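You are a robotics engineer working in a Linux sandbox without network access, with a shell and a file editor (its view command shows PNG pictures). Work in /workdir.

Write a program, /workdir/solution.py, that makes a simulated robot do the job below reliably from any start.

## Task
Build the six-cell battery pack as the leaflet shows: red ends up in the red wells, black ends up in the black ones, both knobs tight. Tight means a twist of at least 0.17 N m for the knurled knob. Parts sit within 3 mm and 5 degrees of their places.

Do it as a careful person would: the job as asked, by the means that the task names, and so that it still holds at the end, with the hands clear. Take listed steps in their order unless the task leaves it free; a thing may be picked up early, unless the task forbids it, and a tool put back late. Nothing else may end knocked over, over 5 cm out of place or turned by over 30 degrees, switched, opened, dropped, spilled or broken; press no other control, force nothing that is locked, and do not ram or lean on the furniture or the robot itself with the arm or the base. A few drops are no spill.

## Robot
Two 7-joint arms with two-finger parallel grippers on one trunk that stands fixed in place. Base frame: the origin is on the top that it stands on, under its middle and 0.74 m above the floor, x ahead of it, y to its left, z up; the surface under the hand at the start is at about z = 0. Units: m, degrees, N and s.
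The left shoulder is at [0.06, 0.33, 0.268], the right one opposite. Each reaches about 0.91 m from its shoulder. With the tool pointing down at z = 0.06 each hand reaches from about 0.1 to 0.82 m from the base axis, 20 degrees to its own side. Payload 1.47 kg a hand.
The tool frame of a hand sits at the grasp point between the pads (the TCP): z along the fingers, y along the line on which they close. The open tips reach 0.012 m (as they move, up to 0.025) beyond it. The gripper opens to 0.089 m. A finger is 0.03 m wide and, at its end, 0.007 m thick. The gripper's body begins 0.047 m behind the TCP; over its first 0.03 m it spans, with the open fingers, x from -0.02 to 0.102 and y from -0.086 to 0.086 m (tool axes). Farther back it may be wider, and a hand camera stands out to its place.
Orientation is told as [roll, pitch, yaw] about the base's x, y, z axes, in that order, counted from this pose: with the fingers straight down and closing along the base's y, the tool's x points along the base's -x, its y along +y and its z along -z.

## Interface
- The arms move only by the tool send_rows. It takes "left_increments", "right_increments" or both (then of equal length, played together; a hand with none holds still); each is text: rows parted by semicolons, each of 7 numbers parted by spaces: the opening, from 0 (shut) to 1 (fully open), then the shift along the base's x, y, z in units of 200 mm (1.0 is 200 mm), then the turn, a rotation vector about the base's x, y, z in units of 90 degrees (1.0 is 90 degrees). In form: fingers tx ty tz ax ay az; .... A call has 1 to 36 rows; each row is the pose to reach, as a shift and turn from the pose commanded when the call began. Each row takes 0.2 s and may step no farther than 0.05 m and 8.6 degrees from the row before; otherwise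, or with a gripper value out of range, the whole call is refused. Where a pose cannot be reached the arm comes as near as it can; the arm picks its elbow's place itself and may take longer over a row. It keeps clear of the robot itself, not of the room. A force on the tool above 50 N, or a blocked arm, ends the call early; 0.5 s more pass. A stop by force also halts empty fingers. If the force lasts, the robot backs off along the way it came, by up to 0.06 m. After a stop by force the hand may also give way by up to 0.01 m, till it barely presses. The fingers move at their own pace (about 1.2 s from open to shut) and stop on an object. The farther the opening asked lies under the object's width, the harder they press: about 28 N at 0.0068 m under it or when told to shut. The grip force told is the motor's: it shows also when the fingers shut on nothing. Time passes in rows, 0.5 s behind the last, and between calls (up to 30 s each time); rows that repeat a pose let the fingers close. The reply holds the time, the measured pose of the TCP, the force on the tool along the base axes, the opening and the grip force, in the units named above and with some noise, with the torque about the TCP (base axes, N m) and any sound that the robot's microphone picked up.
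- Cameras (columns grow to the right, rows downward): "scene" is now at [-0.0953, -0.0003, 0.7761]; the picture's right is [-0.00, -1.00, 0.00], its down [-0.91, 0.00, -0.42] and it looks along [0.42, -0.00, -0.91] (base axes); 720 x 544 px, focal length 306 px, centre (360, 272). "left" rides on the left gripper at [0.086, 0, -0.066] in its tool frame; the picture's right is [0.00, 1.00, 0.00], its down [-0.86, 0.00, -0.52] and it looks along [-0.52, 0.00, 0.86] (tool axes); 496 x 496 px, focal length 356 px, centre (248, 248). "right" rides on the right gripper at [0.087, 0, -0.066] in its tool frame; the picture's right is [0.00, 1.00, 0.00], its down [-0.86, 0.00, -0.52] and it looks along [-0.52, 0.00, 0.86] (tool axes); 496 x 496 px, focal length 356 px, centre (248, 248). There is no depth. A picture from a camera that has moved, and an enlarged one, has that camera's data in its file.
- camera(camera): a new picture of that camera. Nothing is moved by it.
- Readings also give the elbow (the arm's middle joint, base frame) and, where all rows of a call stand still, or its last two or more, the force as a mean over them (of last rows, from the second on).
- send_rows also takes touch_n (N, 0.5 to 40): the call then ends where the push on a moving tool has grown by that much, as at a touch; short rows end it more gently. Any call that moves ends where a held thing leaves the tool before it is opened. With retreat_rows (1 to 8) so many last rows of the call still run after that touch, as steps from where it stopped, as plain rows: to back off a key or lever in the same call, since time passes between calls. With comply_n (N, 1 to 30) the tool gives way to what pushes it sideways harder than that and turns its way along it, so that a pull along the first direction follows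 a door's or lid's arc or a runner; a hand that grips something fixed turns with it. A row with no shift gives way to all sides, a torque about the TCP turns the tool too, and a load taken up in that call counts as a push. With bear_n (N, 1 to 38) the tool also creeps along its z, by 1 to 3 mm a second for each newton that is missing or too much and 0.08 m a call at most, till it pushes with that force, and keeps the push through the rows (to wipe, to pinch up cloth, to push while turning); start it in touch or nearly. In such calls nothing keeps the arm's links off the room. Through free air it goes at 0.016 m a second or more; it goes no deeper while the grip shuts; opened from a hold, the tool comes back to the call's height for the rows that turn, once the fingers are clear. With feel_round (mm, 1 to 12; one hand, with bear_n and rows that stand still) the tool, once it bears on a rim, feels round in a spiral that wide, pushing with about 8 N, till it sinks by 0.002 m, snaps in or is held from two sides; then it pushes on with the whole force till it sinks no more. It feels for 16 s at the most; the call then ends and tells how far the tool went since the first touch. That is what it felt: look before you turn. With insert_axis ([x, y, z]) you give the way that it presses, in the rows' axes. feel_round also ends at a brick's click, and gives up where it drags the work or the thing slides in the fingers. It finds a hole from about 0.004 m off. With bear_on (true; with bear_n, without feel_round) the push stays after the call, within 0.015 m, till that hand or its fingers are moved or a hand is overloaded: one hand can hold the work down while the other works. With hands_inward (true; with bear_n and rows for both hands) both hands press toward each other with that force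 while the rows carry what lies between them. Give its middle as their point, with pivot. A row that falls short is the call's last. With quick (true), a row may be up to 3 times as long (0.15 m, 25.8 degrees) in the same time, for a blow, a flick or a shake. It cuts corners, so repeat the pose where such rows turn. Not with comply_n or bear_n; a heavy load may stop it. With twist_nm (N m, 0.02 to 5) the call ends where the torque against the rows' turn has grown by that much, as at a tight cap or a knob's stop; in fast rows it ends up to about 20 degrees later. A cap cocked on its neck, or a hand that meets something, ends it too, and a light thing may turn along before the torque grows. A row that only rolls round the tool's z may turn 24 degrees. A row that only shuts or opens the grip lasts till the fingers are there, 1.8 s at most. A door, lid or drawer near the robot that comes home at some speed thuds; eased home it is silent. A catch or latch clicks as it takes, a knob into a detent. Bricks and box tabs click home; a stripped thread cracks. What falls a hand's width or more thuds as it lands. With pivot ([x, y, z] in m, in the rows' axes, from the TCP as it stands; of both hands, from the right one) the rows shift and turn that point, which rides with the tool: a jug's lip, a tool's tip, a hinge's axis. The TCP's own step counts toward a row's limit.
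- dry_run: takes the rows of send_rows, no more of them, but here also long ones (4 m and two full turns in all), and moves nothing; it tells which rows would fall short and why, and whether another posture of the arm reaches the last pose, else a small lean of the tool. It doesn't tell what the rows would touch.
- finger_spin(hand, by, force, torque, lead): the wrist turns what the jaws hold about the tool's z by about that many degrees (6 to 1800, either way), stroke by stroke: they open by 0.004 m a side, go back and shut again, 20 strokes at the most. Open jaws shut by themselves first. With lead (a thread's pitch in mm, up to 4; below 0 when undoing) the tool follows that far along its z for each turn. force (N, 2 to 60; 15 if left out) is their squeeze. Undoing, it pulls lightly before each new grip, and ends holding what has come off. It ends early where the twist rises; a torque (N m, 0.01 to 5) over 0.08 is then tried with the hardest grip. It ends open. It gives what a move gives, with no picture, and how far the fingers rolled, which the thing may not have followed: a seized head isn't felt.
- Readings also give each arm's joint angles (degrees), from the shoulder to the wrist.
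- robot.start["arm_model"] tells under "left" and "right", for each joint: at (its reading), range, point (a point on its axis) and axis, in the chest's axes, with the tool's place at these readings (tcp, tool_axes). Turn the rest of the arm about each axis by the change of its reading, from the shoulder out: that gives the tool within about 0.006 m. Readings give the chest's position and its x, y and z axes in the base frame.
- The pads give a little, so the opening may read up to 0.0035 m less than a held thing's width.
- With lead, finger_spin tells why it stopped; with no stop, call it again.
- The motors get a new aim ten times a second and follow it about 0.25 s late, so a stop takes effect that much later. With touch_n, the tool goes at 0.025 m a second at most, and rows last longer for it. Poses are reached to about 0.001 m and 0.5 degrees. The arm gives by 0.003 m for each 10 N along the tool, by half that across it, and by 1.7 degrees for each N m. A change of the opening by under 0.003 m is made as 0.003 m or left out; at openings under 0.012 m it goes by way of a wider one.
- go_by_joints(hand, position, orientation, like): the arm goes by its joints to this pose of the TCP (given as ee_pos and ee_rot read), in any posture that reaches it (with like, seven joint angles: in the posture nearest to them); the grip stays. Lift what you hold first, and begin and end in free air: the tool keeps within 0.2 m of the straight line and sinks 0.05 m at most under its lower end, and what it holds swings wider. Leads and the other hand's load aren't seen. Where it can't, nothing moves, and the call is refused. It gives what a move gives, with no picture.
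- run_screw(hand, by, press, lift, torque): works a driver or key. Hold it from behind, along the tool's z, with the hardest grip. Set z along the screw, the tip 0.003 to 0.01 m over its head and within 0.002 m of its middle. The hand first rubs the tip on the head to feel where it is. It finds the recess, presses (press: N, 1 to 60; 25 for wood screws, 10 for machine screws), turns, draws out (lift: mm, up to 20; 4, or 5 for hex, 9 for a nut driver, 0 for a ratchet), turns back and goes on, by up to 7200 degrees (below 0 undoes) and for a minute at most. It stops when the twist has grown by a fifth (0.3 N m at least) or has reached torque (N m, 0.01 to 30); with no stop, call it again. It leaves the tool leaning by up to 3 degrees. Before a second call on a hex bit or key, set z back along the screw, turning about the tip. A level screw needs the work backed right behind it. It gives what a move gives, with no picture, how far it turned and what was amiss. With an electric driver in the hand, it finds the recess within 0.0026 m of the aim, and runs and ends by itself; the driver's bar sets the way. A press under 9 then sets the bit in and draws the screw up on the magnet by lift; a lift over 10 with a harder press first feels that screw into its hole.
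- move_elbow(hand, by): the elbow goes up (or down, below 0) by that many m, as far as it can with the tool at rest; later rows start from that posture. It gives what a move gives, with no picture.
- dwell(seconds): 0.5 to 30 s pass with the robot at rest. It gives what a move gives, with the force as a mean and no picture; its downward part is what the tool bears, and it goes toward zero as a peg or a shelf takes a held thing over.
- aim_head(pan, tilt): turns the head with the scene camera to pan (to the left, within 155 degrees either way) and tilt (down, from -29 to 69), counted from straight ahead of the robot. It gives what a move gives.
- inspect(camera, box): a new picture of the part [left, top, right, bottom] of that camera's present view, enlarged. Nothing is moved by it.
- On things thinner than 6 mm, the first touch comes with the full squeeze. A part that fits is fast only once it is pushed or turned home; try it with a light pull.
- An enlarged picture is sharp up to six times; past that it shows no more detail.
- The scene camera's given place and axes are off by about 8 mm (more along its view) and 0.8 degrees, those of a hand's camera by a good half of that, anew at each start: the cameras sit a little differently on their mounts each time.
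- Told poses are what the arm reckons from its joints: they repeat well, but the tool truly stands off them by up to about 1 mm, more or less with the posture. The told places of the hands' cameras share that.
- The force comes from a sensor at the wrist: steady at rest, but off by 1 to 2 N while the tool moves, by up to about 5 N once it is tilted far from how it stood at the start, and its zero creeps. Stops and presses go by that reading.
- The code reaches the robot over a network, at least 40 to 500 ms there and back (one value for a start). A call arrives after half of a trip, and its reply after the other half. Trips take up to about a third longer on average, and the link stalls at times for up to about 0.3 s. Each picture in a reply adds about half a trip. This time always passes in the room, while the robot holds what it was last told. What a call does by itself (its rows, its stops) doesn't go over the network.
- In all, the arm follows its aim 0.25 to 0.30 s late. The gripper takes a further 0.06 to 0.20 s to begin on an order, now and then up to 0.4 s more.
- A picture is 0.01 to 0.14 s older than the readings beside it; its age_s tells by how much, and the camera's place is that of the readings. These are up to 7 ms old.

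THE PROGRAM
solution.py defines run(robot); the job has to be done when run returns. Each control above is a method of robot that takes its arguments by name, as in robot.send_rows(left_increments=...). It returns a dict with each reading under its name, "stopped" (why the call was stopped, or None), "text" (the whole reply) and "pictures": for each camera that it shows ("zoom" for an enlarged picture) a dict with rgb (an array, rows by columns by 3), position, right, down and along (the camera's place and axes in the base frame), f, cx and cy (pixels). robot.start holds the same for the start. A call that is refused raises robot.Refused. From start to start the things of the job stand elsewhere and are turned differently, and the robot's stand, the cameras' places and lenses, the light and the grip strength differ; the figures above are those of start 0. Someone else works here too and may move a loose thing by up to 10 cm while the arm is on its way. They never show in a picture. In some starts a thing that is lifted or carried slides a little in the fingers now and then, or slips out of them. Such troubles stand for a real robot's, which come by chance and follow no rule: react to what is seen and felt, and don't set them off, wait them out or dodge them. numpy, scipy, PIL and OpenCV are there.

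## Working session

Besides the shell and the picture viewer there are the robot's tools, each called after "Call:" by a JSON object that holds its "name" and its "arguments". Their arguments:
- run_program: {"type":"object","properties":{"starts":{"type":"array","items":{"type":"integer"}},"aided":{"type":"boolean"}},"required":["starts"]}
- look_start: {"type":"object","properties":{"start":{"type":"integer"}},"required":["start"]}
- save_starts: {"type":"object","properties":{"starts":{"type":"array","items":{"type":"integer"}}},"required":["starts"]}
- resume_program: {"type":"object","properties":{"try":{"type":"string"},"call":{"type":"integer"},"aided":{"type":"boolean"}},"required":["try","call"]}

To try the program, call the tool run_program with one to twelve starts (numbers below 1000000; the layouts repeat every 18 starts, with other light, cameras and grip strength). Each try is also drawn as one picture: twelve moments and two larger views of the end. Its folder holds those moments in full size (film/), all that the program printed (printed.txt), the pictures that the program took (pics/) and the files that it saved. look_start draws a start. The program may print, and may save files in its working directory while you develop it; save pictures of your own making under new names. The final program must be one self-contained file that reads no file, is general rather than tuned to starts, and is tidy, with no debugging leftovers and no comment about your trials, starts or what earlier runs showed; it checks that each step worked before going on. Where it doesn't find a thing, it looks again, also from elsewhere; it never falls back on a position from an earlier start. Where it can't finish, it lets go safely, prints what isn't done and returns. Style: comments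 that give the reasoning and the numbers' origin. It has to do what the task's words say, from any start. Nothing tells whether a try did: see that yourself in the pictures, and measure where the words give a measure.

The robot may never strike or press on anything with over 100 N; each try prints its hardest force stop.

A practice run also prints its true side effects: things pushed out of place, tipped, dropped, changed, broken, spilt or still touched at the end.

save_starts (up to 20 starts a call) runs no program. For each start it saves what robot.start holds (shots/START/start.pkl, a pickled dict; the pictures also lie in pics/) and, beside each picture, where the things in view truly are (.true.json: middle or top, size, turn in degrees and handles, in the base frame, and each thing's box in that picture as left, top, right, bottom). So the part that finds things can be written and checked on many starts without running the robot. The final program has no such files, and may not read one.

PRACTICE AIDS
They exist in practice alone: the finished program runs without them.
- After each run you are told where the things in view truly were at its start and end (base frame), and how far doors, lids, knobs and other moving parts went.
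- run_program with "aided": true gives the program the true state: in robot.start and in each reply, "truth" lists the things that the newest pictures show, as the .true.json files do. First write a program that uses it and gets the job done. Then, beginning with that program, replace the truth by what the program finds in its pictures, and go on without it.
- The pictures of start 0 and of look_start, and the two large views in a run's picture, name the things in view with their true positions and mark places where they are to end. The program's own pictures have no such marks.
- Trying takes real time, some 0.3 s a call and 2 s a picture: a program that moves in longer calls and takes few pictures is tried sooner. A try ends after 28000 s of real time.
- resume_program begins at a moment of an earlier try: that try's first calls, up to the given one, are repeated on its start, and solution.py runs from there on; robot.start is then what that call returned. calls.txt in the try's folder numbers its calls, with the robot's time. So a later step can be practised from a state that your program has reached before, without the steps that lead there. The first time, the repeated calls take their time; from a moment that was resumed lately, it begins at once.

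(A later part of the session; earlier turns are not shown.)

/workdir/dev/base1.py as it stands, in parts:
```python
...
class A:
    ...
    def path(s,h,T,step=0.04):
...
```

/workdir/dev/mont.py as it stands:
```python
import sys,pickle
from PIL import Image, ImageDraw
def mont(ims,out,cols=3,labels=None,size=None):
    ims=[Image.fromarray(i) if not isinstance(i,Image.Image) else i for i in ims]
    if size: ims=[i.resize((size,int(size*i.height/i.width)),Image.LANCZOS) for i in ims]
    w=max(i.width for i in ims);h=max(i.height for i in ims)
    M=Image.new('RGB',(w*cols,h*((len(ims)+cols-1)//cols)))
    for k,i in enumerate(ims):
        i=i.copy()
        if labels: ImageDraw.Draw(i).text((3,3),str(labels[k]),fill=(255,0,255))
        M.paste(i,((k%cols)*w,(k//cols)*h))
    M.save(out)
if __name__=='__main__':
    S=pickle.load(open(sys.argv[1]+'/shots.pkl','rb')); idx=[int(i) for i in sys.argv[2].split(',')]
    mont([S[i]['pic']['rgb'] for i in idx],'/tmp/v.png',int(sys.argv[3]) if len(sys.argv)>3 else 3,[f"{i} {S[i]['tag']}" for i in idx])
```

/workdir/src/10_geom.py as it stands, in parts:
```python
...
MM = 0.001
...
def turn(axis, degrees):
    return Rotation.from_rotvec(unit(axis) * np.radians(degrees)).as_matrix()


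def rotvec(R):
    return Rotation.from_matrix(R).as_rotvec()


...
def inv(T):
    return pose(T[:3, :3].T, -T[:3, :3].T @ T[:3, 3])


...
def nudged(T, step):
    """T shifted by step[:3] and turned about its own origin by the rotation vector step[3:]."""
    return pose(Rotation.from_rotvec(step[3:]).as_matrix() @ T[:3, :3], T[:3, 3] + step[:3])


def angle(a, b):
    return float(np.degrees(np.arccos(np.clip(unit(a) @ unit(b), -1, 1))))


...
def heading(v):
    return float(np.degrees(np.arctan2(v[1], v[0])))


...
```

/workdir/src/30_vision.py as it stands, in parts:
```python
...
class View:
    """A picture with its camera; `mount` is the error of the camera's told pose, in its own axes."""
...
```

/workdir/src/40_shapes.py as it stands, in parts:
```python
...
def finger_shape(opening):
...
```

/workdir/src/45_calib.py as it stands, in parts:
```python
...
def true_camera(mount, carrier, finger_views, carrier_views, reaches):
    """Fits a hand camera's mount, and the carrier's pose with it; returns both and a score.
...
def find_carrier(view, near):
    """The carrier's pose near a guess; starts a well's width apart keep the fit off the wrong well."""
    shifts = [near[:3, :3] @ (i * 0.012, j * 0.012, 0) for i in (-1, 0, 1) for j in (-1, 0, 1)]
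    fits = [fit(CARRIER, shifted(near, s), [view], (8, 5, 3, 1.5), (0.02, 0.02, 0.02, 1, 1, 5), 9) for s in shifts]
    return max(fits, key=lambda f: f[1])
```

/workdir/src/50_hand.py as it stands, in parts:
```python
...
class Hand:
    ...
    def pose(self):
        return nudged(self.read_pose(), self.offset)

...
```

View /workdir/start0/pics/000_scene.png

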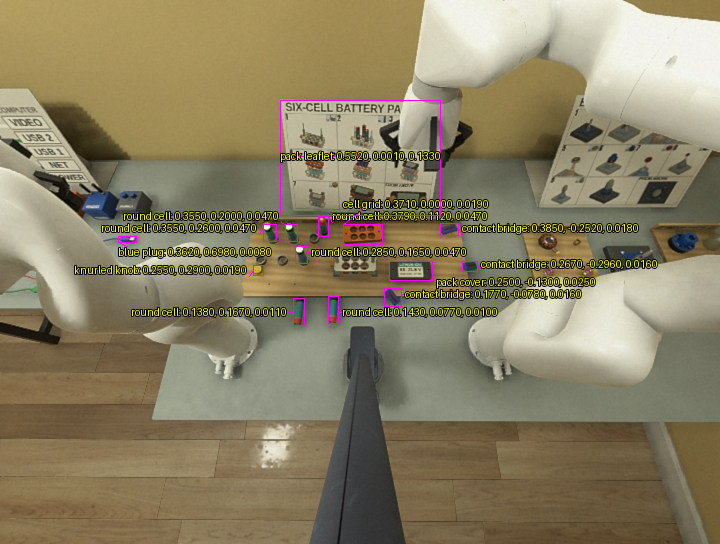

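```bash
cd /workdir && export OMP_NUM_THREADS=1 && python3 - <<'E'
import pickle,json,glob
for r in ['003_start0','004_start0','005_start7','005_start8','006_start8']:
    try:
        S=pickle.load(open(f'runs/{r}/shots.pkl','rb'))
        print(r,[(i,s['cam'][0],s['tag']) for i,s in enumerate(S)])
    except Exception as e: print(r,e)
print(glob.glob('shots/0/*')+glob.glob('shots/0/pics/*'))
t=json.load(open('shots/0/pics/000_scene.true.json'))
print(type(t)); 
for x in (t if isinstance(t,list) else t['things']): print(x)
E
```

```text
003_start0 [(0, 'r', 'carrier top'), (1, 'r', 'carrier top z'), (2, 'r', 'carrier front'), (3, 'r', 'carrier side'), (4, 'r', 'cover'), (5, 'r', 'bridge'), (6, 'r', 'grid'), (7, 'l', 'knob'), (8, 'l', 'cell'), (9, 'l', 'fingers 1'), (10, 'l', 'fingers 0.6'), (11, 'l', 'fingers 0.3'), (12, 'l', 'fingers 0')]
004_start0 [(0, 'l', 'fingers 1'), (1, 'l', 'fingers z 1'), (2, 'l', 'fingers 0.8'), (3, 'l', 'fingers z 0.8'), (4, 'l', 'fingers 0.6'), (5, 'l', 'fingers z 0.6'), (6, 'l', 'fingers 0.4'), (7, 'l', 'fingers z 0.4'), (8, 'l', 'fingers 0.25'), (9, 'l', 'fingers z 0.25'), (10, 'l', 'fingers 0.15'), (11, 'l', 'fingers z 0.15'), (12, 'l', 'fingers 0'), (13, 'l', 'fingers z 0'), (14, 'r', 'carrier 0 31'), (15, 'r', 'carrier -45 31'), (16, 'r', 'carrier -90 31'), (17, 'r', 'carrier -90 5'), (18, 'r', 'carrier -135 25'), (19, 'r', 'carrier -180 15'), (20, 'r', 'carrier -200 31'), (21, 'r', 'carrier -240 31'), (22, 'r', 'carrier -270 45'), (23, 'r', 'carrier -90 55'), (24, 'r', 'grid 0 10'), (25, 'r', 'grid 0 40'), (26, 'r', 'grid -80 31'), (27, 'r', 'cover -90 10'), (28, 'r', 'cover -90 50'), (29, 'r', 'cover -150 40'), (30, 'r', 'cover -180 60'), (31, 'r', 'bridge -90 5'), (32, 'r', 'bridge -90 45'), (33, 'r', 'bridge -60 60'), (34, 'r', 'bridge30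 -90 31'), (35, 'r', 'bridge30 -90 60'), (36, 'r', 'bridge30 -150 55'), (37, 'l', 'gripper -90'), (38, 'l', 'gripper -180'), (39, 'l', 'gripper 0'), (40, 'l', 'knob 90 5'), (41, 'l', 'knob 90 55'), (42, 'l', 'cell 110 31'), (43, 'l', 'cell 180 31'), (44, 'l', 'cell 60 31'), (45, 'l', 'red 0 40'), (46, 'l', 'red 90 31'), (47, 'l', 'ring 90 40'), (48, 'l', 'ring 0 45')]
005_start7 [(0, 'l', 'carrier'), (1, 'l', 'carrier'), (2, 'l', 'carrier'), (3, 'l', 'carrier'), (4, 'l', 'carrier'), (5, 'l', 'carrier'), (6, 'l', 'carrier'), (7, 'l', 'carrier'), (8, 'l', 'carrier'), (9, 'l', 'fingers'), (10, 'l', 'fingers'), (11, 'l', 'fingers'), (12, 'l', 'fingers'), (13, 'l', 'fingers'), (14, 'l', 'posts'), (15, 'l', 'posts'), (16, 'l', 'knob under'), (17, 'l', 'knob under'), (18, 'l', 'knob'), (19, 'l', 'knob'), (20, 'l', 'knob'), (21, 'r', 'carrier'), (22, 'r', 'carrier'), (23, 'r', 'carrier'), (24, 'r', 'carrier'), (25, 'r', 'carrier'), (26, 'r', 'carrier'), (27, 'r', 'carrier'), (28, 'r', 'carrier'), (29, 'r', 'carrier'), (30, 'r', 'fingers'), (31, 'r', 'fingers'), (32, 'r', 'fingers'), (33, 'r', 'fingers'), (34, 'r', 'fingers')]
005_start8 [(0, 'l', 'carrier'), (1, 'l', 'carrier'), (2, 'l', 'carrier'), (3, 'l', 'carrier'), (4, 'l', 'carrier'), (5, 'l', 'carrier'), (6, 'l', 'carrier'), (7, 'l', 'carrier'), (8, 'l', 'carrier'), (9, 'l', 'fingers'), (10, 'l', 'fingers'), (11, 'l', 'fingers'), (12, 'l', 'fingers'), (13, 'l', 'fingers'), (14, 'l', 'posts'), (15, 'l', 'posts'), (16, 'l', 'knob'), (17, 'l', 'knob'), (18, 'l', 'knob'), (19, 'l', 'knob'), (20, 'l', 'knob'), (21, 'l', 'knob'), (22, 'r', 'carrier'), (23, 'r', 'carrier'), (24, 'r', 'carrier'), (25, 'r', 'carrier'), (26, 'r', 'carrier'), (27, 'r', 'carrier'), (28, 'r', 'carrier'), (29, 'r', 'carrier'), (30, 'r', 'carrier'), (31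, 'r', 'fingers'), (32, 'r', 'fingers'), (33, 'r', 'fingers'), (34, 'r', 'fingers'), (35, 'r', 'fingers')]
006_start8 [(0, 'l', 'finger -180'), (1, 'l', 'hand -180'), (2, 'l', 'finger -90'), (3, 'l', 'hand -90'), (4, 'l', 'open')]
['shots/0/start.pkl', 'shots/0/pics', 'shots/0/pics/000_scene.png', 'shots/0/pics/000_left.json', 'shots/0/pics/000_left.png', 'shots/0/pics/000_scene.json', 'shots/0/pics/000_scene.true.json', 'shots/0/pics/000_right.true.json', 'shots/0/pics/000_right.png', 'shots/0/pics/000_left.true.json', 'shots/0/pics/000_right.json']
<class 'dict'>
{'name': 'round cell', 'centre': [0.143, 0.077, 0.01], 'size': [0.021, 0.021, 0.07], 'yaw': -93.0, 'tilt': 90, 'foot_top_z': [-0.002, 0.023], 'box': [328, 296, 338, 323]}
{'name': 'round cell', 'centre': [0.138, 0.167, 0.011], 'size': [0.021, 0.021, 0.07], 'yaw': -92.0, 'tilt': 90, 'foot_top_z': [-0.003, 0.024], 'box': [293, 298, 304, 325]}
{'name': 'round cell', 'centre': [0.285, 0.165, 0.047], 'size': [0.021, 0.021, 0.07], 'yaw': 10.0, 'tilt': 180, 'foot_top_z': [0.012, 0.082], 'box': [295, 246, 307, 263]}
{'name': 'round cell', 'centre': [0.355, 0.26, 0.047], 'size': [0.021, 0.021, 0.07], 'yaw': 60.0, 'tilt': 180, 'foot_top_z': [0.012, 0.082], 'box': [263, 224, 276, 241]}
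{'name': 'round cell', 'centre': [0.355, 0.2, 0.047], 'size': [0.021, 0.021, 0.07], 'yaw': 110.0, 'tilt': 180, 'foot_top_z': [0.012, 0.082], 'box': [285, 224, 297, 241]}
{'name': 'round cell', 'centre': [0.379, 0.112, 0.047], 'size': [0.021, 0.021, 0.07], 'yaw': -93.0, 'tilt': 0, 'foot_top_z': [0.012, 0.082], 'box': [318, 216, 328, 236]}
{'name': 'cell grid', 'centre': [0.371, 0.0, 0.019], 'size': [0.112, 0.054, 0.014], 'yaw': -86.0, 'tilt': 0, 'foot_top_z': [0.012, 0.026], 'box': [343, 224, 382, 244]}
{'name': 'contact bridge', 'centre': [0.267, -0.296, 0.016], 'size': [0.022, 0.047, 0.013], 'yaw': 17.0, 'tilt': 30, 'foot_top_z': [-0.003, 0.034], 'box': [462, 261, 477, 271]}
{'name': 'contact bridge', 'centre': [0.177, -0.078, 0.016], 'size': [0.022, 0.047, 0.013], 'yaw': -52.0, 'tilt': 31, 'foot_top_z': [-0.003, 0.035], 'box': [384, 288, 401, 306]}
{'name': 'contact bridge', 'centre': [0.385, -0.252, 0.018], 'size': [0.022, 0.047, 0.013], 'yaw': -160.0, 'tilt': 0, 'foot_top_z': [0.012, 0.025], 'box': [440, 223, 458, 235]}
{'name': 'pack cover', 'centre': [0.25, -0.13, 0.025], 'size': [0.11, 0.053, 0.01], 'yaw': -90.0, 'tilt': 0, 'foot_top_z': [0.02, 0.03], 'box': [389, 261, 432, 280]}
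{'name': 'knurled knob', 'centre': [0.255, 0.29, 0.019], 'size': [0.025, 0.024, 0.013], 'yaw': 110.0, 'tilt': 0, 'foot_top_z': [0.012, 0.025], 'box': [253, 265, 263, 275]}
{'name': 'blue plug', 'centre': [0.362, 0.698, 0.008], 'size': [0.016, 0.015, 0.051], 'yaw': -180.0, 'tilt': 90, 'foot_top_z': [0.0, 0.015], 'box': [118, 236, 136, 242]}
{'name': 'red plug', 'centre': [0.242, 0.709, 0.007], 'size': [0.013, 0.013, 0.048], 'yaw': -180.0, 'tilt': 90, 'foot_top_z': [0.0, 0.013]}
{'name': 'yellow plug', 'centre': [0.282, 0.77, 0.006], 'size': [0.017, 0.012, 0.047], 'yaw': -180.0, 'tilt': 90, 'foot_top_z': [0.0, 0.012]}
{'name': 'pack leaflet', 'centre': [0.552, 0.001, 0.133], 'size': [0.42, 0.193, 0.265], 'yaw': -92.0, 'tilt': 0, 'foot_top_z': [0.0, 0.265], 'box': [280, 100, 440, 215]}
```

```bash
cd /workdir && export OMP_NUM_THREADS=1 && python3 dev/mont.py runs/004_start0 16,23,25,28,32,35,41,42,37 && ls runs/002_start0/pics | head -30
```

```text
000_left.json
000_left.png
000_right.json
000_right.png
000_scene.json
000_scene.png
001_zoom.json
001_zoom.png
002_zoom.json
002_zoom.png
003_zoom.json
003_zoom.png
004_zoom.json
004_zoom.png
005_zoom.json
005_zoom.png
```

View /tmp/v.png

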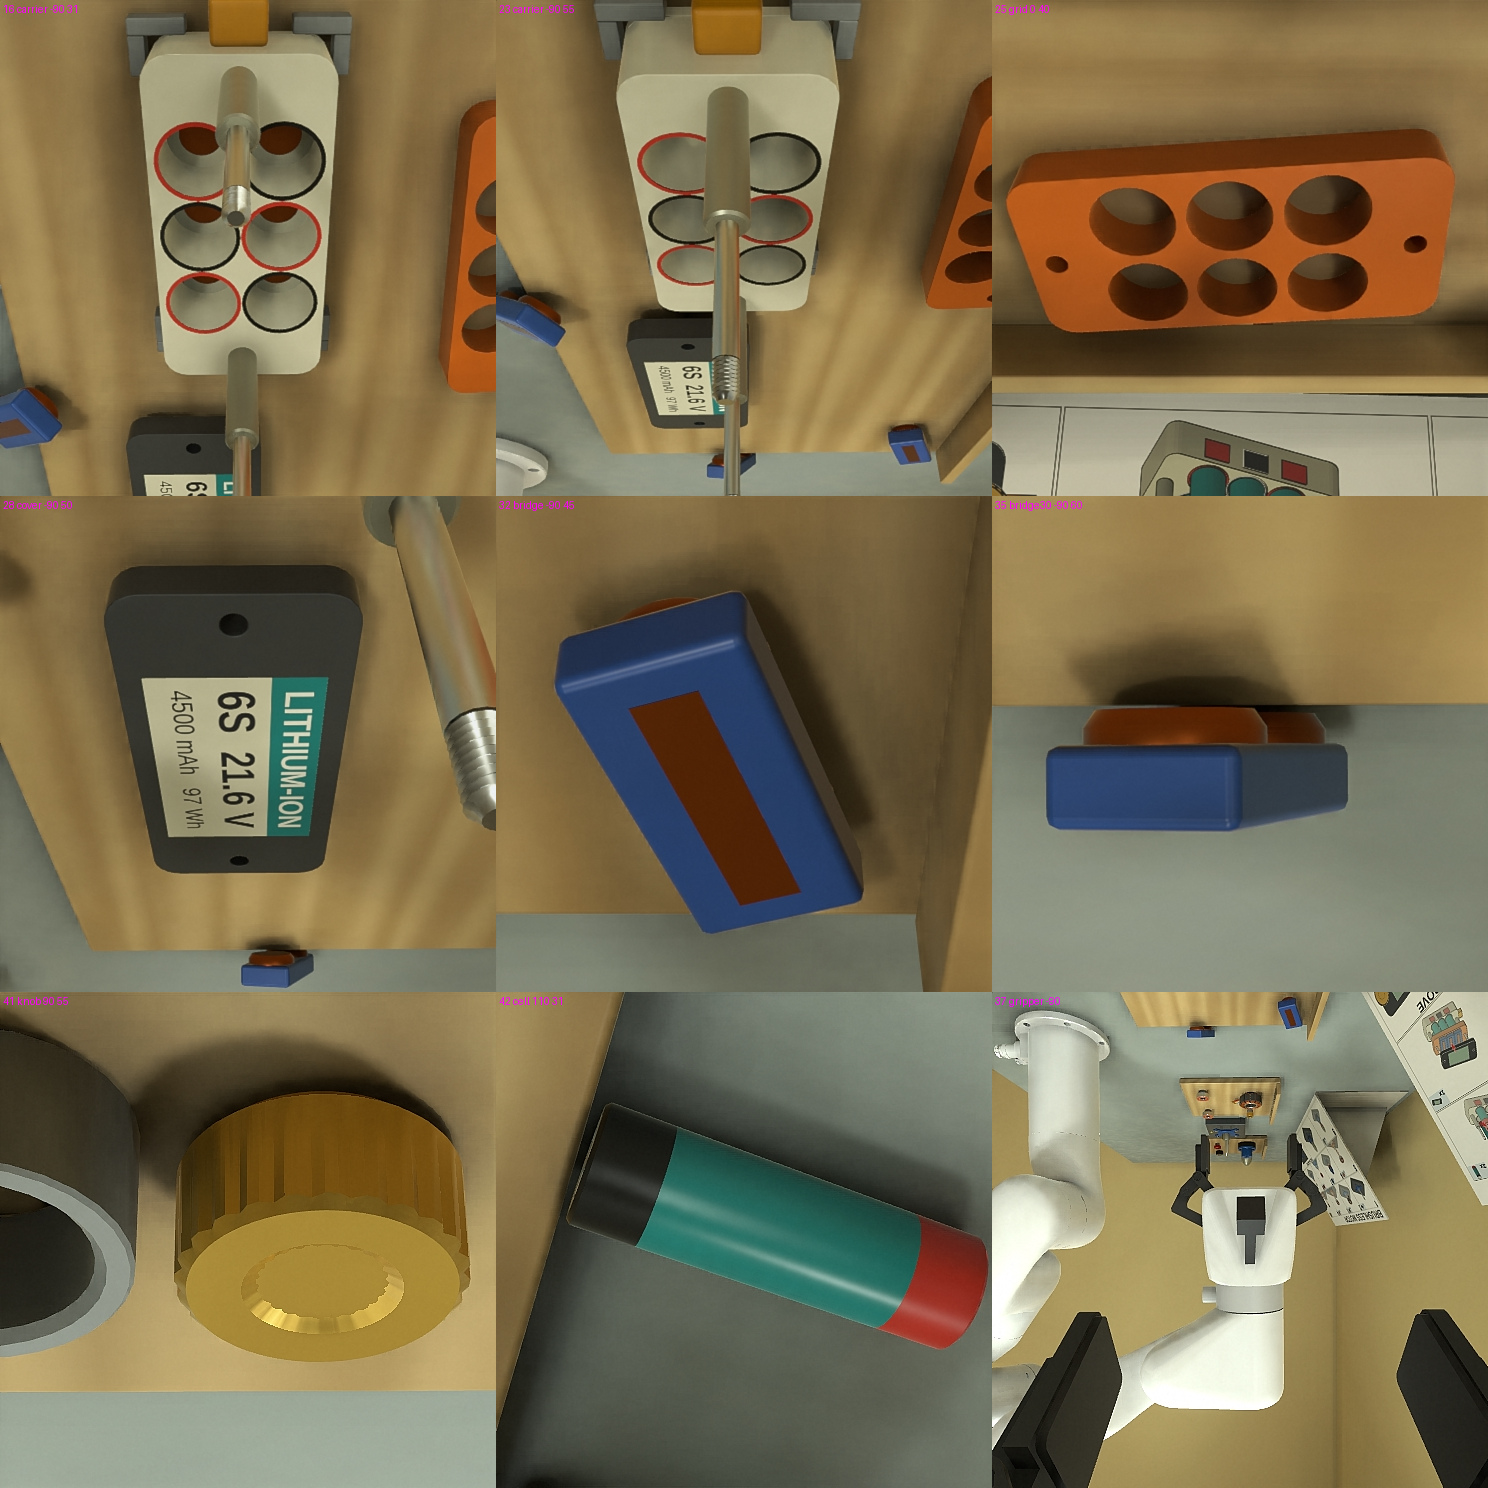

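```bash
cd /workdir && export OMP_NUM_THREADS=1 && python3 - <<'E'
import sys; sys.path.insert(0,'dev')
from mont import mont
from PIL import Image
ims=[Image.open(f'runs/002_start0/pics/00{i}_zoom.png').convert('RGB') for i in range(1,6)]
print([i.size for i in ims])
mont(ims[:4],'/tmp/v.png',2)
E
python3 - <<'E'
import json
for s in range(18):
    seen=[]
    for cam in ['scene','left','right']:
        t=json.load(open(f'/workdir/shots/{s}/pics/000_{cam}.true.json'))
        for x in t['things']:
            k=(x['name'],tuple(x['centre']))
            if k not in [a for a,b in seen]: seen.append((k,x))
    out=[]
    for k,x in seen:
        if x['name'] in ('round cell','contact bridge','knurled knob','cell grid','pack cover','cell carrier'):
            if x['name']=='round cell' and x['tilt']==180: continue
            out.append('%s(%d,%d,%d|%d,%d)'%({'round cell':'c','contact bridge':'B','knurled knob':'K','cell grid':'G','pack cover':'V','cell carrier':'CAR'}[x['name']],*[round(v*1000) for v in x['centre']],x['yaw'],x['tilt']))
    print(s,' '.join(out))
E
```

```text
[(720, 544), (720, 544), (720, 544), (496, 496), (496, 496)]
0 c(143,77,10|-93,90) c(138,167,11|-92,90) c(379,112,47|-93,0) G(371,0,19|-86,0) B(267,-296,16|17,30) B(177,-78,16|-52,31) B(385,-252,18|-160,0) V(250,-130,25|-90,0) K(255,290,19|110,0)
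1 c(264,67,47|94,0) c(332,264,16|10,100) c(406,-30,47|-166,0) G(411,-155,19|105,0) B(257,-385,18|-63,0) B(373,-350,18|-12,0) B(219,-219,13|153,33) V(300,-230,25|-90,0) K(251,194,19|38,0) K(239,-79,19|80,0) CAR(320,-73,63|-90,0)
2 c(260,267,47|-60,0) c(140,161,10|-92,90) c(394,134,47|103,0) G(355,-180,19|-90,0) B(171,-124,14|136,31) B(308,-344,16|18,30) B(362,-277,18|-121,0) V(250,-180,25|-90,0) K(211,293,12|-166,34) K(209,-7,19|110,0) CAR(270,-23,63|-90,0)
3 c(399,311,47|-8,0) c(137,232,10|-94,90) c(356,-35,47|13,0) G(355,-130,19|-90,0) B(190,-219,18|-123,0) B(166,-114,6|1,0) B(179,-26,16|82,30) V(250,-130,25|-90,0) K(290,119,19|-122,0) K(212,23,19|149,0) CAR(270,27,63|-90,0)
4 c(195,330,10|90,90) c(302,326,47|30,0) c(427,105,47|85,0) G(405,-130,19|-90,0) B(277,-227,18|6,0) B(236,-6,18|-87,0) B(334,-302,11|-100,55) V(300,-130,25|-90,0) K(266,156,19|-98,0) K(336,125,19|80,0) CAR(320,27,63|-90,0)
5 c(290,238,47|-60,0) c(245,94,47|-174,0) c(360,117,47|-34,0) G(405,-130,19|-90,0) B(317,-256,18|97,0) B(216,-155,6|-180,0) B(441,-298,15|175,26) V(300,-130,25|-90,0) K(243,-17,19|-52,0) K(264,54,19|-95,0) CAR(320,27,63|-90,0)
6 c(292,145,47|-10,0) c(421,367,10|-2,90) c(379,112,47|118,0) G(405,-130,19|-90,0) B(226,-254,16|-124,30) B(330,-280,18|-163,0) B(391,-258,18|48,0) V(300,-130,25|-90,0) K(240,297,19|-46,0) K(304,291,19|67,0) CAR(320,27,63|-90,0)
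7 c(256,181,47|35,0) c(189,315,10|0,90) c(377,-10,47|138,0) G(380,-182,19|-85,0) B(165,-160,11|-6,55) B(239,-297,18|-39,0) B(393,-304,18|-19,0) V(250,-180,25|-90,0) K(140,232,7|-110,180) K(247,102,19|6,0) CAR(270,-23,63|-90,0)
8 c(295,116,47|162,0) c(238,180,47|-41,0) c(386,-15,47|151,0) G(391,-116,19|-118,0) B(219,-275,14|65,24) B(348,-223,18|13,0) B(416,-285,18|172,0) V(300,-130,25|-90,0) K(363,301,19|-11,0) K(232,100,19|42,0) CAR(320,27,63|-90,0)
9 c(448,292,47|144,0) c(255,96,47|55,0) c(446,20,47|40,0) G(405,-130,19|-90,0) B(278,-295,16|-5,30) B(328,-237,18|-31,0) B(451,-304,11|75,55) V(300,-130,25|-90,0) K(347,125,19|162,0) K(222,-43,13|-159,44) CAR(320,27,63|-90,0)
10 c(240,316,47|-133,0) c(269,121,47|42,0) c(380,6,47|-116,0) G(405,-130,19|-90,0) B(256,-17,18|-48,0) B(212,-213,11|177,90) B(356,-253,18|80,0) V(300,-130,25|-90,0) K(223,229,14|-142,48) K(427,313,19|76,0) CAR(320,27,63|-90,0)
11 c(206,372,11|38,90) c(242,32,47|111,0) c(421,36,47|79,0) G(420,-157,19|93,0) B(225,-140,16|-113,29) B(330,-229,18|16,0) B(378,-282,18|4,0) V(300,-130,25|-90,0) K(316,116,19|-103,0) K(222,242,13|111,45) CAR(320,27,63|-90,0)
12 c(241,25,47|-103,0) c(194,107,10|-93,90) c(439,-204,47|27,0) G(414,-17,19|96,0) B(265,-355,11|96,90) B(385,-321,18|118,0) B(419,-261,18|-8,0) V(300,-180,25|-90,0) K(279,91,19|-115,0) K(265,187,19|-74,0) CAR(320,-23,63|-90,0)
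13 c(257,252,47|-49,0) c(241,-128,47|-74,0) c(369,-241,47|0,0) G(412,-128,19|-59,0) B(272,-325,18|-58,0) B(247,15,18|15,0) B(437,-284,18|-21,0) V(300,-180,25|-90,0) K(265,205,19|-90,0) K(303,288,13|109,46) CAR(320,-24,63|-90,0)
14 c(187,258,47|-69,0) c(207,118,47|-132,0) c(388,70,47|176,0) G(355,-130,19|-90,0) B(389,-235,18|146,0) B(307,-291,16|5,29) B(318,-229,18|82,0) V(250,-130,25|-90,0) K(194,-4,19|145,0) K(188,51,19|32,0) CAR(270,27,63|-90,0)
15 c(305,240,47|89,0) c(302,185,47|-164,0) c(431,-44,47|100,0) G(405,-180,19|-90,0) B(432,-348,14|-124,34) B(285,-324,18|134,0) B(232,-141,18|-27,0) V(300,-180,25|-90,0) K(393,296,12|-4,90) K(255,-58,19|132,0) CAR(320,-23,63|-90,0)
16 c(290,263,47|-150,0) c(333,64,47|-80,0) c(390,56,47|116,0) G(405,-180,19|-90,0) B(274,-319,18|-119,0) B(376,-314,18|110,0) B(226,-228,16|-125,29) V(300,-180,25|-90,0) K(222,201,13|118,45) K(290,108,19|-136,0) CAR(320,-23,63|-90,0)
17 c(301,385,47|-174,0) c(245,224,47|-19,0) c(418,84,47|88,0) G(400,-68,19|-166,0) B(240,17,18|-20,0) B(277,-141,18|129,0) B(433,-156,18|117,0) V(300,-30,25|-90,0) K(284,276,19|69,0) K(407,425,19|-3,0) CAR(320,127,63|-90,0)
```

View /tmp/v.png

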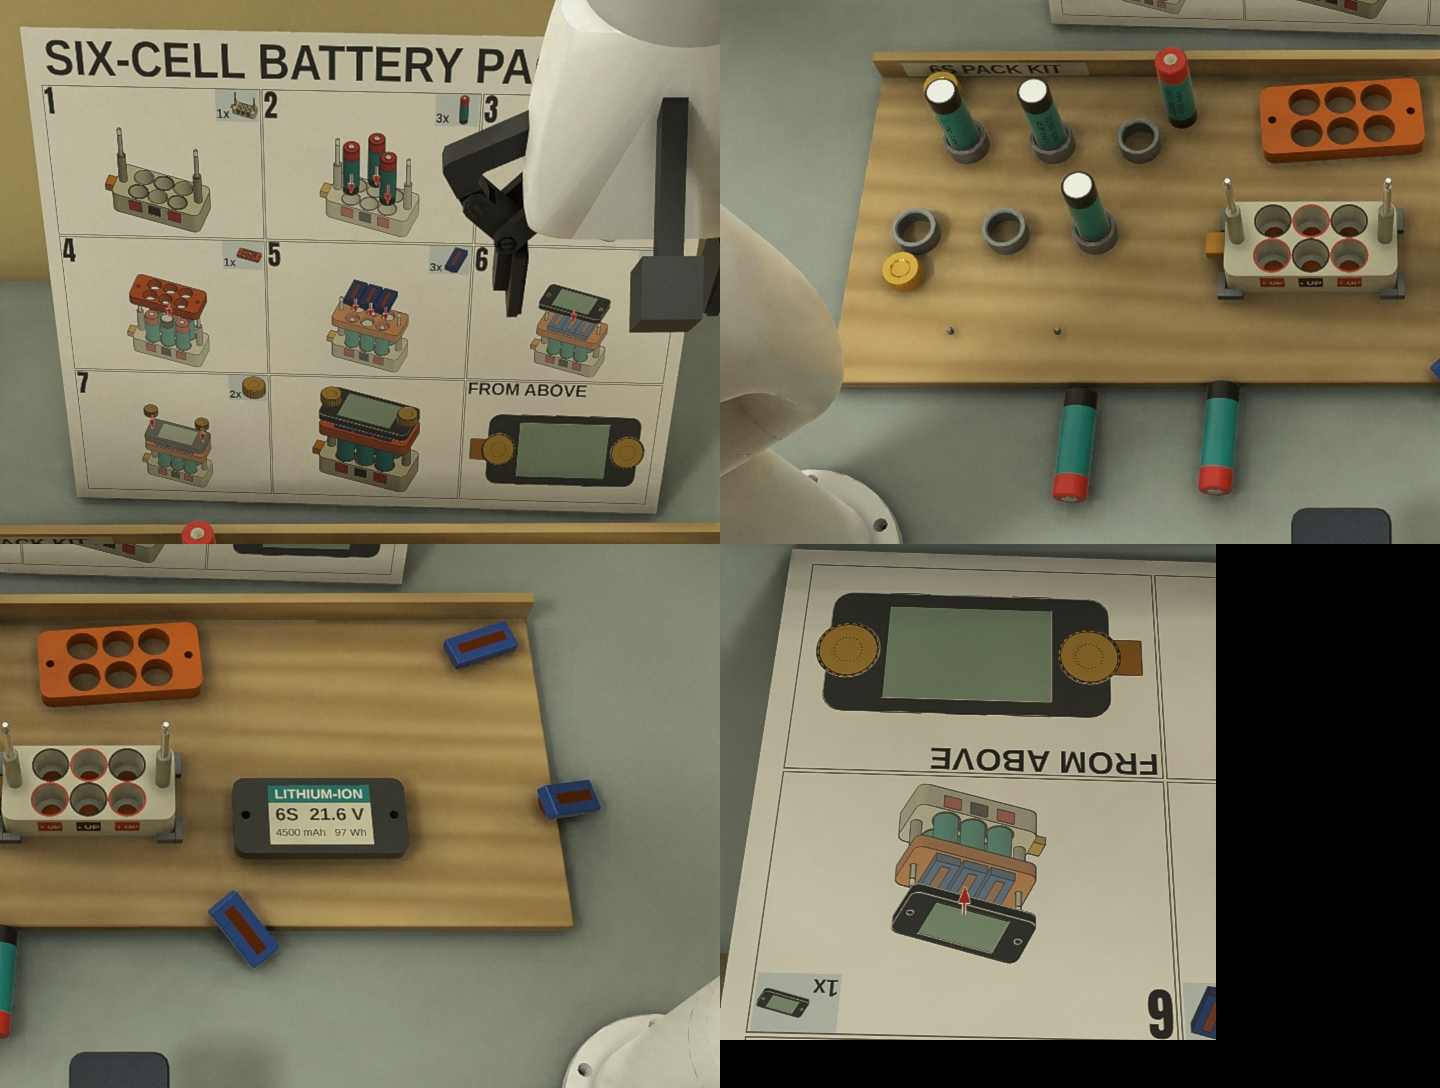

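```bash
cd /workdir && export OMP_NUM_THREADS=1 && cat dev/cal4.py && sed -n '/def run/,$p' solution.py | head -50 && python3 -c "
import pickle;import numpy as np
np.set_printoptions(precision=3,suppress=True)
print(pickle.load(open('/tmp/mounts.pkl','rb')))"
```

```text
from util import *
M=pickle.load(open('/tmp/mounts.pkl','rb'))
V=[];items=[]
def knob(r,h,rt,ct,rb,cb):
    return [Piece(lathe([(rb,-h/2),(r,-h/2+cb),(r,h/2-ct),(rt,h/2)])*MM,'gold')]
for s,idx,c,fl in ((7,[16,17],[0.14,0.232,0.007],1),(7,[18,19,20],[0.247,0.102,0.019],0),(8,[16,17,18],[0.363,0.301,0.019],0),(8,[19,20,21],[0.232,0.1,0.019],0)):
    S=pickle.load(open(f'runs/005_start{s}/shots.pkl','rb'))
    items.append((list(range(len(V),len(V)+len(idx))),pose(turn(X,180*fl),c),M[s,'left'][0])); V+=[View(S[i]['pic']) for i in idx]
def make(x):
    sh=knob(*x[12:]); return [(sh,shifted(T,x[3*k:3*k+3]*MM),vi,m) for k,(vi,T,m) in enumerate(items)]
x=dimfit(make,[0]*12+[12,13,11,1,11,1],[1]*12+[1,.01,.5,.5,.5,.5],V,[16,10,6,4,3]); print('knob',x)
out=[draw(V[i],[make(x)[k][:2]]) for i,k in ((4,1),)]
# cells, from start 0 (left camera's mount is fitted along)
S=pickle.load(open('runs/004_start0/shots.pkl','rb')); V=[View(s['pic']) for s in S]
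def cell(r,h,lr,lb,c,rb,rp,hp):
    return [Piece(lathe([(r,-35+lb),(r,35-lr)])*MM,'teal'),Piece(lathe([(r,35-lr),(r,h-c),(r-c,h)])*MM,'red'),Piece(lathe([(r,-35+lb),(r,-35+c),(r-c,-35)])*MM,'dark'),Piece(ring(rb,-35.05)*MM,'light',-Z),Piece(ring(rp,hp)*MM,None,Z)]
def make(x):
    sh=cell(*x[20:]); m=step6(x[:6]); f=lambda T,x:nudged(T,np.r_[x[:3]*MM,np.radians(x[3:6])])
    return [(sh,f(pose(turn(Z,-3)@turn(Y,-90),[0.143,0.077,0.0105]),np.r_[x[6:9],0,0,x[9]]),[42,43,44],m),(sh,shifted(pose(None,[0.379,0.112,0.047]),x[10:13]*MM),[45,46],m),(sh,shifted(pose(turn(X,180),[0.285,0.165,0.047]),x[13:16]*MM),[47,48],m),(knob(12.1,13,11,1,11,1),shifted(pose(None,[0.255,0.29,0.0185]),x[16:19]*MM),[40,41],m)]
x=dimfit(make,[0]*20+[10.5,34.5,11,11,1,8.5,4.5,35],[5,5,8,.5,.5,.5,1,1,.5,1,1,1,.5,1,1,.5,1,1,.5,1]+[.2,.5,2,2,.3,1,.01,.01],V,[45,35,25,16,10,6,4,3]); print('cell',x)
m=make(x); out+=[draw(V[45],[m[1][:2]])]
# posts
S=pickle.load(open('runs/005_start7/shots.pkl','rb')); mt,TC=M[7,'left']; v=View(S[14]['pic'],mt); im=v.rgb.astype(np.uint8).copy()
for sx in (-48,48):
    for r,z in ((4.5,0),(4.5,37),(2.5,66),(2.5,74),(1.5,76)):
        for u in v.project(apply(TC,ring(r,z,(sx,0),16)*MM)).round().astype(int): im[u[1],u[0]]=(255,0,255)
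out.append(cv2.resize(im[160:420,30:290],(496,496),interpolation=cv2.INTER_CUBIC))
mont(out,'/tmp/v2.png',3)
mont([np.array(__import__('PIL.Image').Image.open(f).convert('RGB')) for f in('/tmp/v.png','/tmp/v2.png')],'/tmp/v.png',1)
def run(robot):
    sys.stdout=open('log.txt','w')
    a=A(robot)
    a.travel('left',pose(turn(Z,180)@DOWN,[0.28,0.45,0.3]),0.3)
    a.travel('right',pose(turn(Z,-180)@DOWN,[0.33,-0.1,0.2]),0.25)
    a.move('right',o=0.25,hold=4)
    a.travel('left',a.lookpose([0.33,-0.1,0.21],0.3,90,-90),0.3)
    for yaw in (-180,-90):
        a.move('right',pose(turn(Z,yaw)@DOWN,[0.33,-0.1,0.2]),hold=3)
        a.shot('left','finger %d'%yaw,cbox(110))
        a.shot('left','hand %d'%yaw)
    a.move('right',o=1,hold=4); a.shot('left','open',cbox(220))
    a.save(); sys.stdout.flush()
{(7, 'left'): (array([[ 1.   , -0.006, -0.007,  0.001],
       [ 0.006,  1.   , -0.003, -0.001],
       [ 0.007,  0.003,  1.   ,  0.   ],
       [ 0.   ,  0.   ,  0.   ,  1.   ]]), array([[ 0.002,  1.   ,  0.   ,  0.27 ],
       [-1.   ,  0.002,  0.   , -0.029],
       [ 0.   ,  0.   ,  1.   ,  0.038],
       [ 0.   ,  0.   ,  0.   ,  1.   ]])), (7, 'right'): (array([[ 1.   , -0.002,  0.007,  0.002],
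       [ 0.002,  1.   ,  0.009,  0.005],
       [-0.007, -0.009,  1.   , -0.01 ],
       [ 0.   ,  0.   ,  0.   ,  1.   ]]), array([[ 0.003,  1.   ,  0.   ,  0.271],
       [-1.   ,  0.003,  0.   , -0.03 ],
       [ 0.   ,  0.   ,  1.   ,  0.039],
       [ 0.   ,  0.   ,  0.   ,  1.   ]])), (8, 'left'): (array([[ 1.   , -0.004, -0.005, -0.004],
       [ 0.004,  1.   , -0.005,  0.003],
       [ 0.005,  0.005,  1.   ,  0.004],
       [ 0.   ,  0.   ,  0.   ,  1.   ]]), array([[-0.   ,  1.   ,  0.   ,  0.32 ],
       [-1.   , -0.   ,  0.   ,  0.019],
       [ 0.   ,  0.   ,  1.   ,  0.038],
       [ 0.   ,  0.   ,  0.   ,  1.   ]])), (8, 'right'): (array([[ 1.   ,  0.002, -0.009, -0.001],
       [-0.002,  1.   , -0.004, -0.002],
       [ 0.009,  0.004,  1.   ,  0.   ],
       [ 0.   ,  0.   ,  0.   ,  1.   ]]), array([[ 0.001,  1.   ,  0.   ,  0.319],
       [-1.   ,  0.001,  0.   ,  0.02 ],
       [ 0.   ,  0.   ,  1.   ,  0.039],
       [ 0.   ,  0.   ,  0.   ,  1.   ]]))}
```

```bash
cd /workdir && export OMP_NUM_THREADS=1 && cat > dev/t.py <<'E'
from util import *
M=pickle.load(open('/tmp/mounts.pkl','rb'))
for s in (7,8):
    S=pickle.load(open(f'runs/005_start{s}/shots.pkl','rb'))
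    for h in ('left','right'):
        mt,TC=M[s,h]
        print(s,h,'mount',mt[:3,3]/MM,np.degrees(rotvec(mt[:3,:3])),'car',TC[:3,3]/MM,np.degrees(rotvec(TC[:3,:3]@turn(Z,90))))
        for i,x in enumerate(S):
            if x['cam']==h and x['tag'] in('carrier','fingers') and s==7 and h=='right':
                v=View(x['pic']); T=v.told@inv(CAMERA)
                print('  ',i,x['tag'],T[:3,3],'yaw',round(heading(-T[:3,0])),'tilt',round(angle(T[:3,2],-Z)),'f',round(v.f),v.centre,x['read'][h+'_opening'])
E
python3 dev/t.py; python3 dev/mont.py runs/005_start7 21,23,25,30,32,33
```

```text
7 left mount [ 1.008 -1.289  0.273] [ 0.163 -0.422  0.326] car [270.142 -29.474  37.736] [0.    0.    0.087]
7 right mount [ 2.162  5.351 -9.96 ] [-0.496  0.416  0.125] car [270.715 -29.954  38.629] [0.    0.    0.188]
   21 carrier [0.271 0.038 0.231] yaw -90 tilt 0 f 981 [247.5 247.5] 0.0889
   22 carrier [ 0.36  -0.022  0.231] yaw -90 tilt 0 f 356 [247.5 247.5] 0.0889
   23 carrier [ 0.181 -0.021  0.23 ] yaw -90 tilt 0 f 356 [247.5 247.5] 0.0889
   24 carrier [ 0.252 -0.031  0.146] yaw 0 tilt 0 f 654 [247.5 247.5] 0.0889
   25 carrier [ 0.288 -0.031  0.146] yaw 180 tilt 0 f 654 [247.5 247.5] 0.0889
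   26 carrier [ 0.245 -0.031  0.193] yaw -180 tilt 26 f 818 [247.5 247.5] 0.0889
   27 carrier [0.321 0.056 0.157] yaw -120 tilt 23 f 818 [247.5 247.5] 0.0889
   28 carrier [ 0.271 -0.045  0.136] yaw -90 tilt 16 f 622 [247.5 247.5] 0.0889
   29 carrier [ 0.278 -0.044  0.165] yaw 120 tilt 6 f 724 [247.5 247.5] 0.0889
   30 fingers [ 0.331 -0.36   0.16 ] yaw -90 tilt 0 f 356 [247.5 247.5] 0.0889
   31 fingers [ 0.331 -0.36   0.16 ] yaw -90 tilt 0 f 356 [247.5 247.5] 0.062
   32 fingers [ 0.331 -0.36   0.16 ] yaw -90 tilt 0 f 519 [247.5 133.7] 0.04
   33 fingers [ 0.331 -0.36   0.16 ] yaw -90 tilt 0 f 768 [247.5 -39.3] 0.022
   34 fingers [ 0.331 -0.36   0.16 ] yaw -90 tilt 0 f 768 [247.5 -39.3] 0.0
8 left mount [-3.883  3.052  4.033] [ 0.272 -0.27   0.239] car [320.411  19.318  37.653] [ 0.     0.    -0.001]
8 right mount [-0.614 -2.075  0.428] [ 0.22  -0.539 -0.103] car [318.621  19.821  38.571] [0.    0.    0.071]
```

View /tmp/v.png

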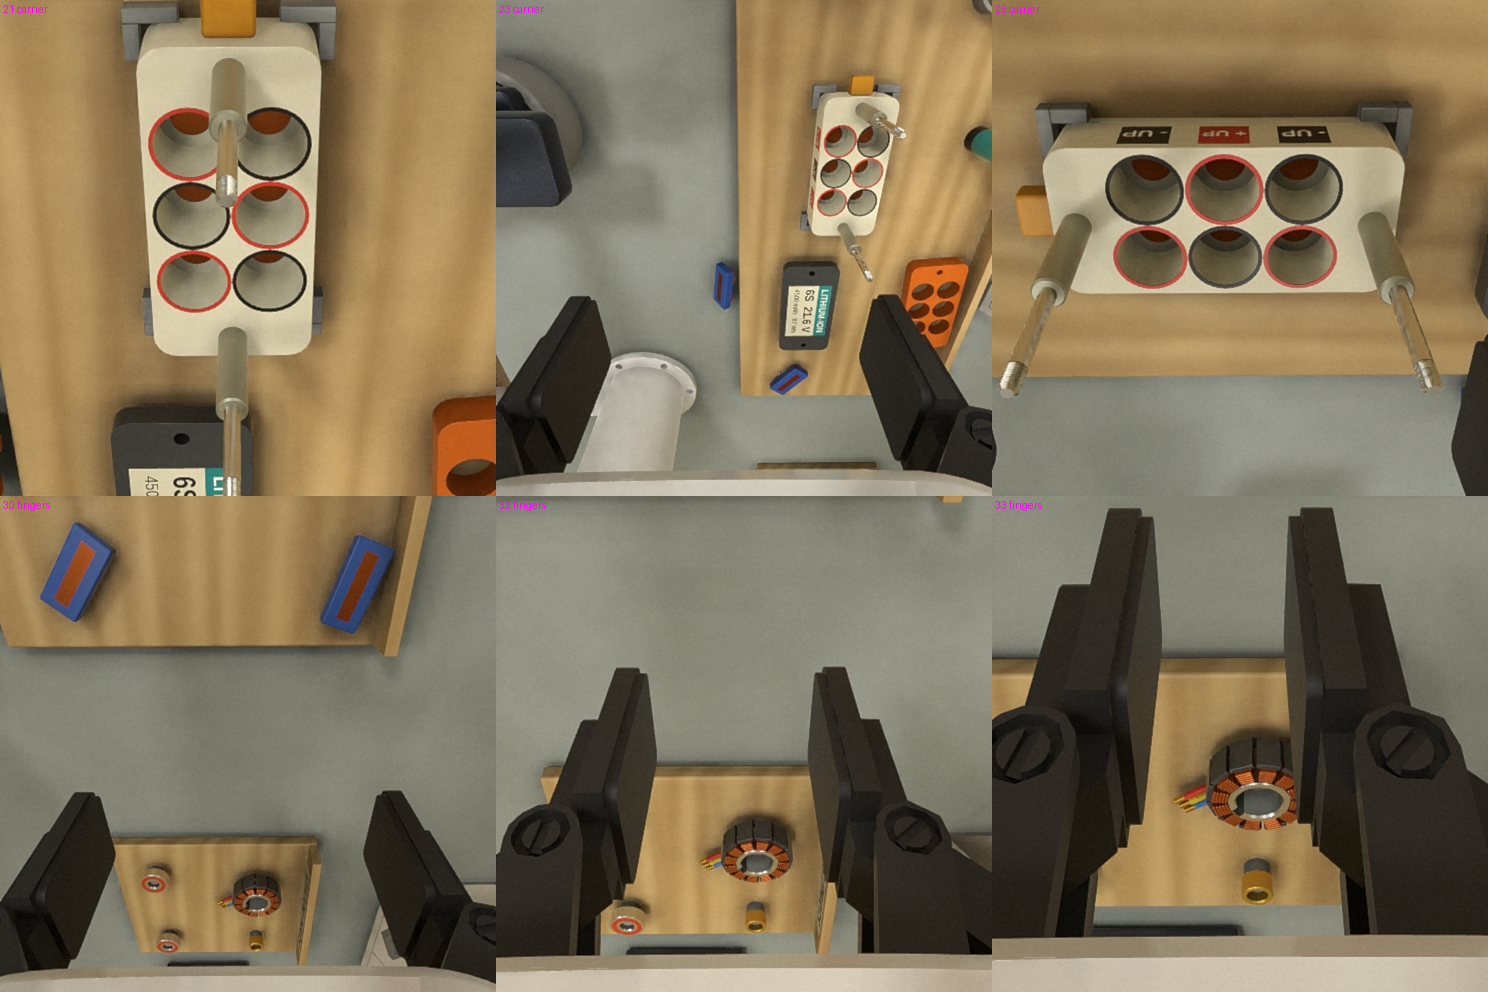

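```bash
cd /workdir && export OMP_NUM_THREADS=1 && cat > dev/t.py <<'E'
from util import *
M=pickle.load(open('/tmp/mounts.pkl','rb'))
for s in (7,8):
    S=pickle.load(open(f'runs/005_start{s}/shots.pkl','rb'))
    for h in ('left','right'):
        mt,TC=M[s,h]
        print(s,h,'mount',mt[:3,3]/MM,np.degrees(rotvec(mt[:3,:3])),'car',TC[:3,3]/MM,np.degrees(rotvec(TC[:3,:3]@turn(Z,90))))
        def mk(x):
            v=View(x['pic']); v.tool=v.told@inv(CAMERA); v.op=x['read'][h+'_opening']; return v
        C=[mk(x) for x in S if x['cam']==h and x['tag']=='carrier']; F=[mk(x) for x in S if x['cam']==h and x['tag']=='fingers']
        for v in C: v.blockers=[(p,v.tool,0.8*MM) for p in finger_shape(v.op)]
        fv=[(v,finger_shape(v.op)) for v in (F[0],F[2])]
        t=time.process_time()
        guess=nudged(TC,np.array([0.008,-0.01,0.004,0,0,0.02]))
        tries=[true_camera(pose(None,(0,0,z*MM)),guess,fv,[],(9,6,4,2.5,1.5)) for z in (-9,0,9)]
        for m,_,sc in tries: print('   f',m[:3,3]/MM,np.degrees(rotvec(m[:3,:3])),round(sc,2))
        m=max(tries,key=lambda t:t[2])[0]
        cv=[C[0],C[3],C[4]]
        cv[0].pose=cv[0].told@m
        car,sc=find_carrier(cv[0],guess); print('   car',car[:3,3]/MM,sc)
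        m,car,sc=true_camera(m,car,fv,cv,(5,3,2,1.2,0.8))
        print('   ->',m[:3,3]/MM,np.degrees(rotvec(m[:3,:3])),'car',car[:3,3]/MM,np.degrees(rotvec(car[:3,:3]@turn(Z,90))),round(sc,2),round(time.process_time()-t,1),'s')
        for v in C:
            v.pose=v.told@m; T,sc=fit(CARRIER,car,[v],(3,1.5,1),LEVEL); print((T-car)[:3,3]/MM,end='')
        print()
E
python3 dev/t.py
```

```text
7 left mount [ 1.008 -1.289  0.273] [ 0.163 -0.422  0.326] car [270.142 -29.474  37.736] [0.    0.    0.087]
   f [ 0.647 -1.374  0.292] [ 0.092 -0.237  0.322] 0.98
   f [ 0.647 -1.373  0.292] [ 0.092 -0.237  0.322] 0.98
   f [ 0.647 -1.373  0.292] [ 0.092 -0.237  0.322] 0.98
   car [269.568 -29.175  37.875] 0.9956896551724138
   -> [ 1.021 -1.169  0.2  ] [ 0.206 -0.426  0.325] car [270.155 -29.501  37.639] [-0.063  0.028  0.1  ] 0.98 0.4 s
[ 0.039 -0.036  0.079][ 0.128 -0.166 -0.237][0.058 0.052 0.3  ][-0.195  0.072  0.303][-0.148 -0.084 -0.242][ 0.203  0.189 -0.054][-0.091 -0.062 -0.214][-0.183  0.112 -0.007][-0.093 -0.182  0.042]
7 right mount [ 2.162  5.351 -9.96 ] [-0.496  0.416  0.125] car [270.715 -29.954  38.629] [0.    0.    0.188]
   f [  2.743   5.94  -10.273] [-0.163  0.185  0.209] 1.0
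   f [  2.741   5.94  -10.273] [-0.162  0.186  0.21 ] 1.0
   f [  2.748   5.933 -10.268] [-0.167  0.183  0.211] 1.0
   car [270.013 -28.576  38.516] 0.9912663755458515
   -> [  2.226   5.327 -10.025] [-0.48   0.402  0.155] car [270.706 -29.914  38.426] [0.329 0.054 0.131] 0.99 0.3 s
[-0.038  0.316  0.609][0.219 0.486 1.006][-0.779  0.655  1.269][-0.205  0.064  0.351][ 0.128 -0.028  0.126][ 0.065 -0.139  0.263][-0.125  0.075  0.243][0.295 0.327 0.573][ 0.082 -0.149 -0.231]
8 left mount [-3.883  3.052  4.033] [ 0.272 -0.27   0.239] car [320.411  19.318  37.653] [ 0.     0.    -0.001]
   f [-4.196  2.74   4.09 ] [ 0.061 -0.115  0.235] 1.0
   f [-4.196  2.74   4.09 ] [ 0.061 -0.115  0.235] 1.0
   f [-4.196  2.74   4.09 ] [ 0.061 -0.115  0.235] 1.0
   car [319.799  19.833  38.133] 0.9957983193277311
   -> [-3.779  3.012  3.941] [ 0.222 -0.315  0.28 ] car [320.439  19.383  37.768] [-0.129  0.175 -0.033] 0.99 0.3 s
[-0.024 -0.054  0.113][-0.052  0.3   -0.076][-0.215 -0.375  0.355][ 0.049 -0.018 -0.073][0.037 0.009 0.039][-0.22   0.063  0.11 ][ 0.075  0.542 -0.2  ][0.116 0.024 0.091][-0.21  -0.177  0.456]
8 right mount [-0.614 -2.075  0.428] [ 0.22  -0.539 -0.103] car [318.621  19.821  38.571] [0.    0.    0.071]
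   f [-0.894 -2.243  0.485] [ 0.117 -0.405 -0.12 ] 0.95
   f [-0.894 -2.243  0.486] [ 0.117 -0.405 -0.121] 0.95
   f [-0.894 -2.244  0.486] [ 0.116 -0.405 -0.121] 0.95
   car [319.102  19.554  38.951] 0.9956709956709957
   -> [-0.407 -1.969  0.337] [ 0.274 -0.607 -0.033] car [318.445  19.901  38.46 ] [ 0.113  0.012 -0.009] 0.96 0.3 s
[0.076 0.115 0.221][0.114 0.563 0.564][0.154 0.231 0.025][ 0.134 -0.089 -0.339][0.149 0.122 0.329][0.35  0.169 0.187][0.217 0.2   0.094][ 0.354 -0.106  0.226][ 0.257 -0.166 -0.18 ]
```

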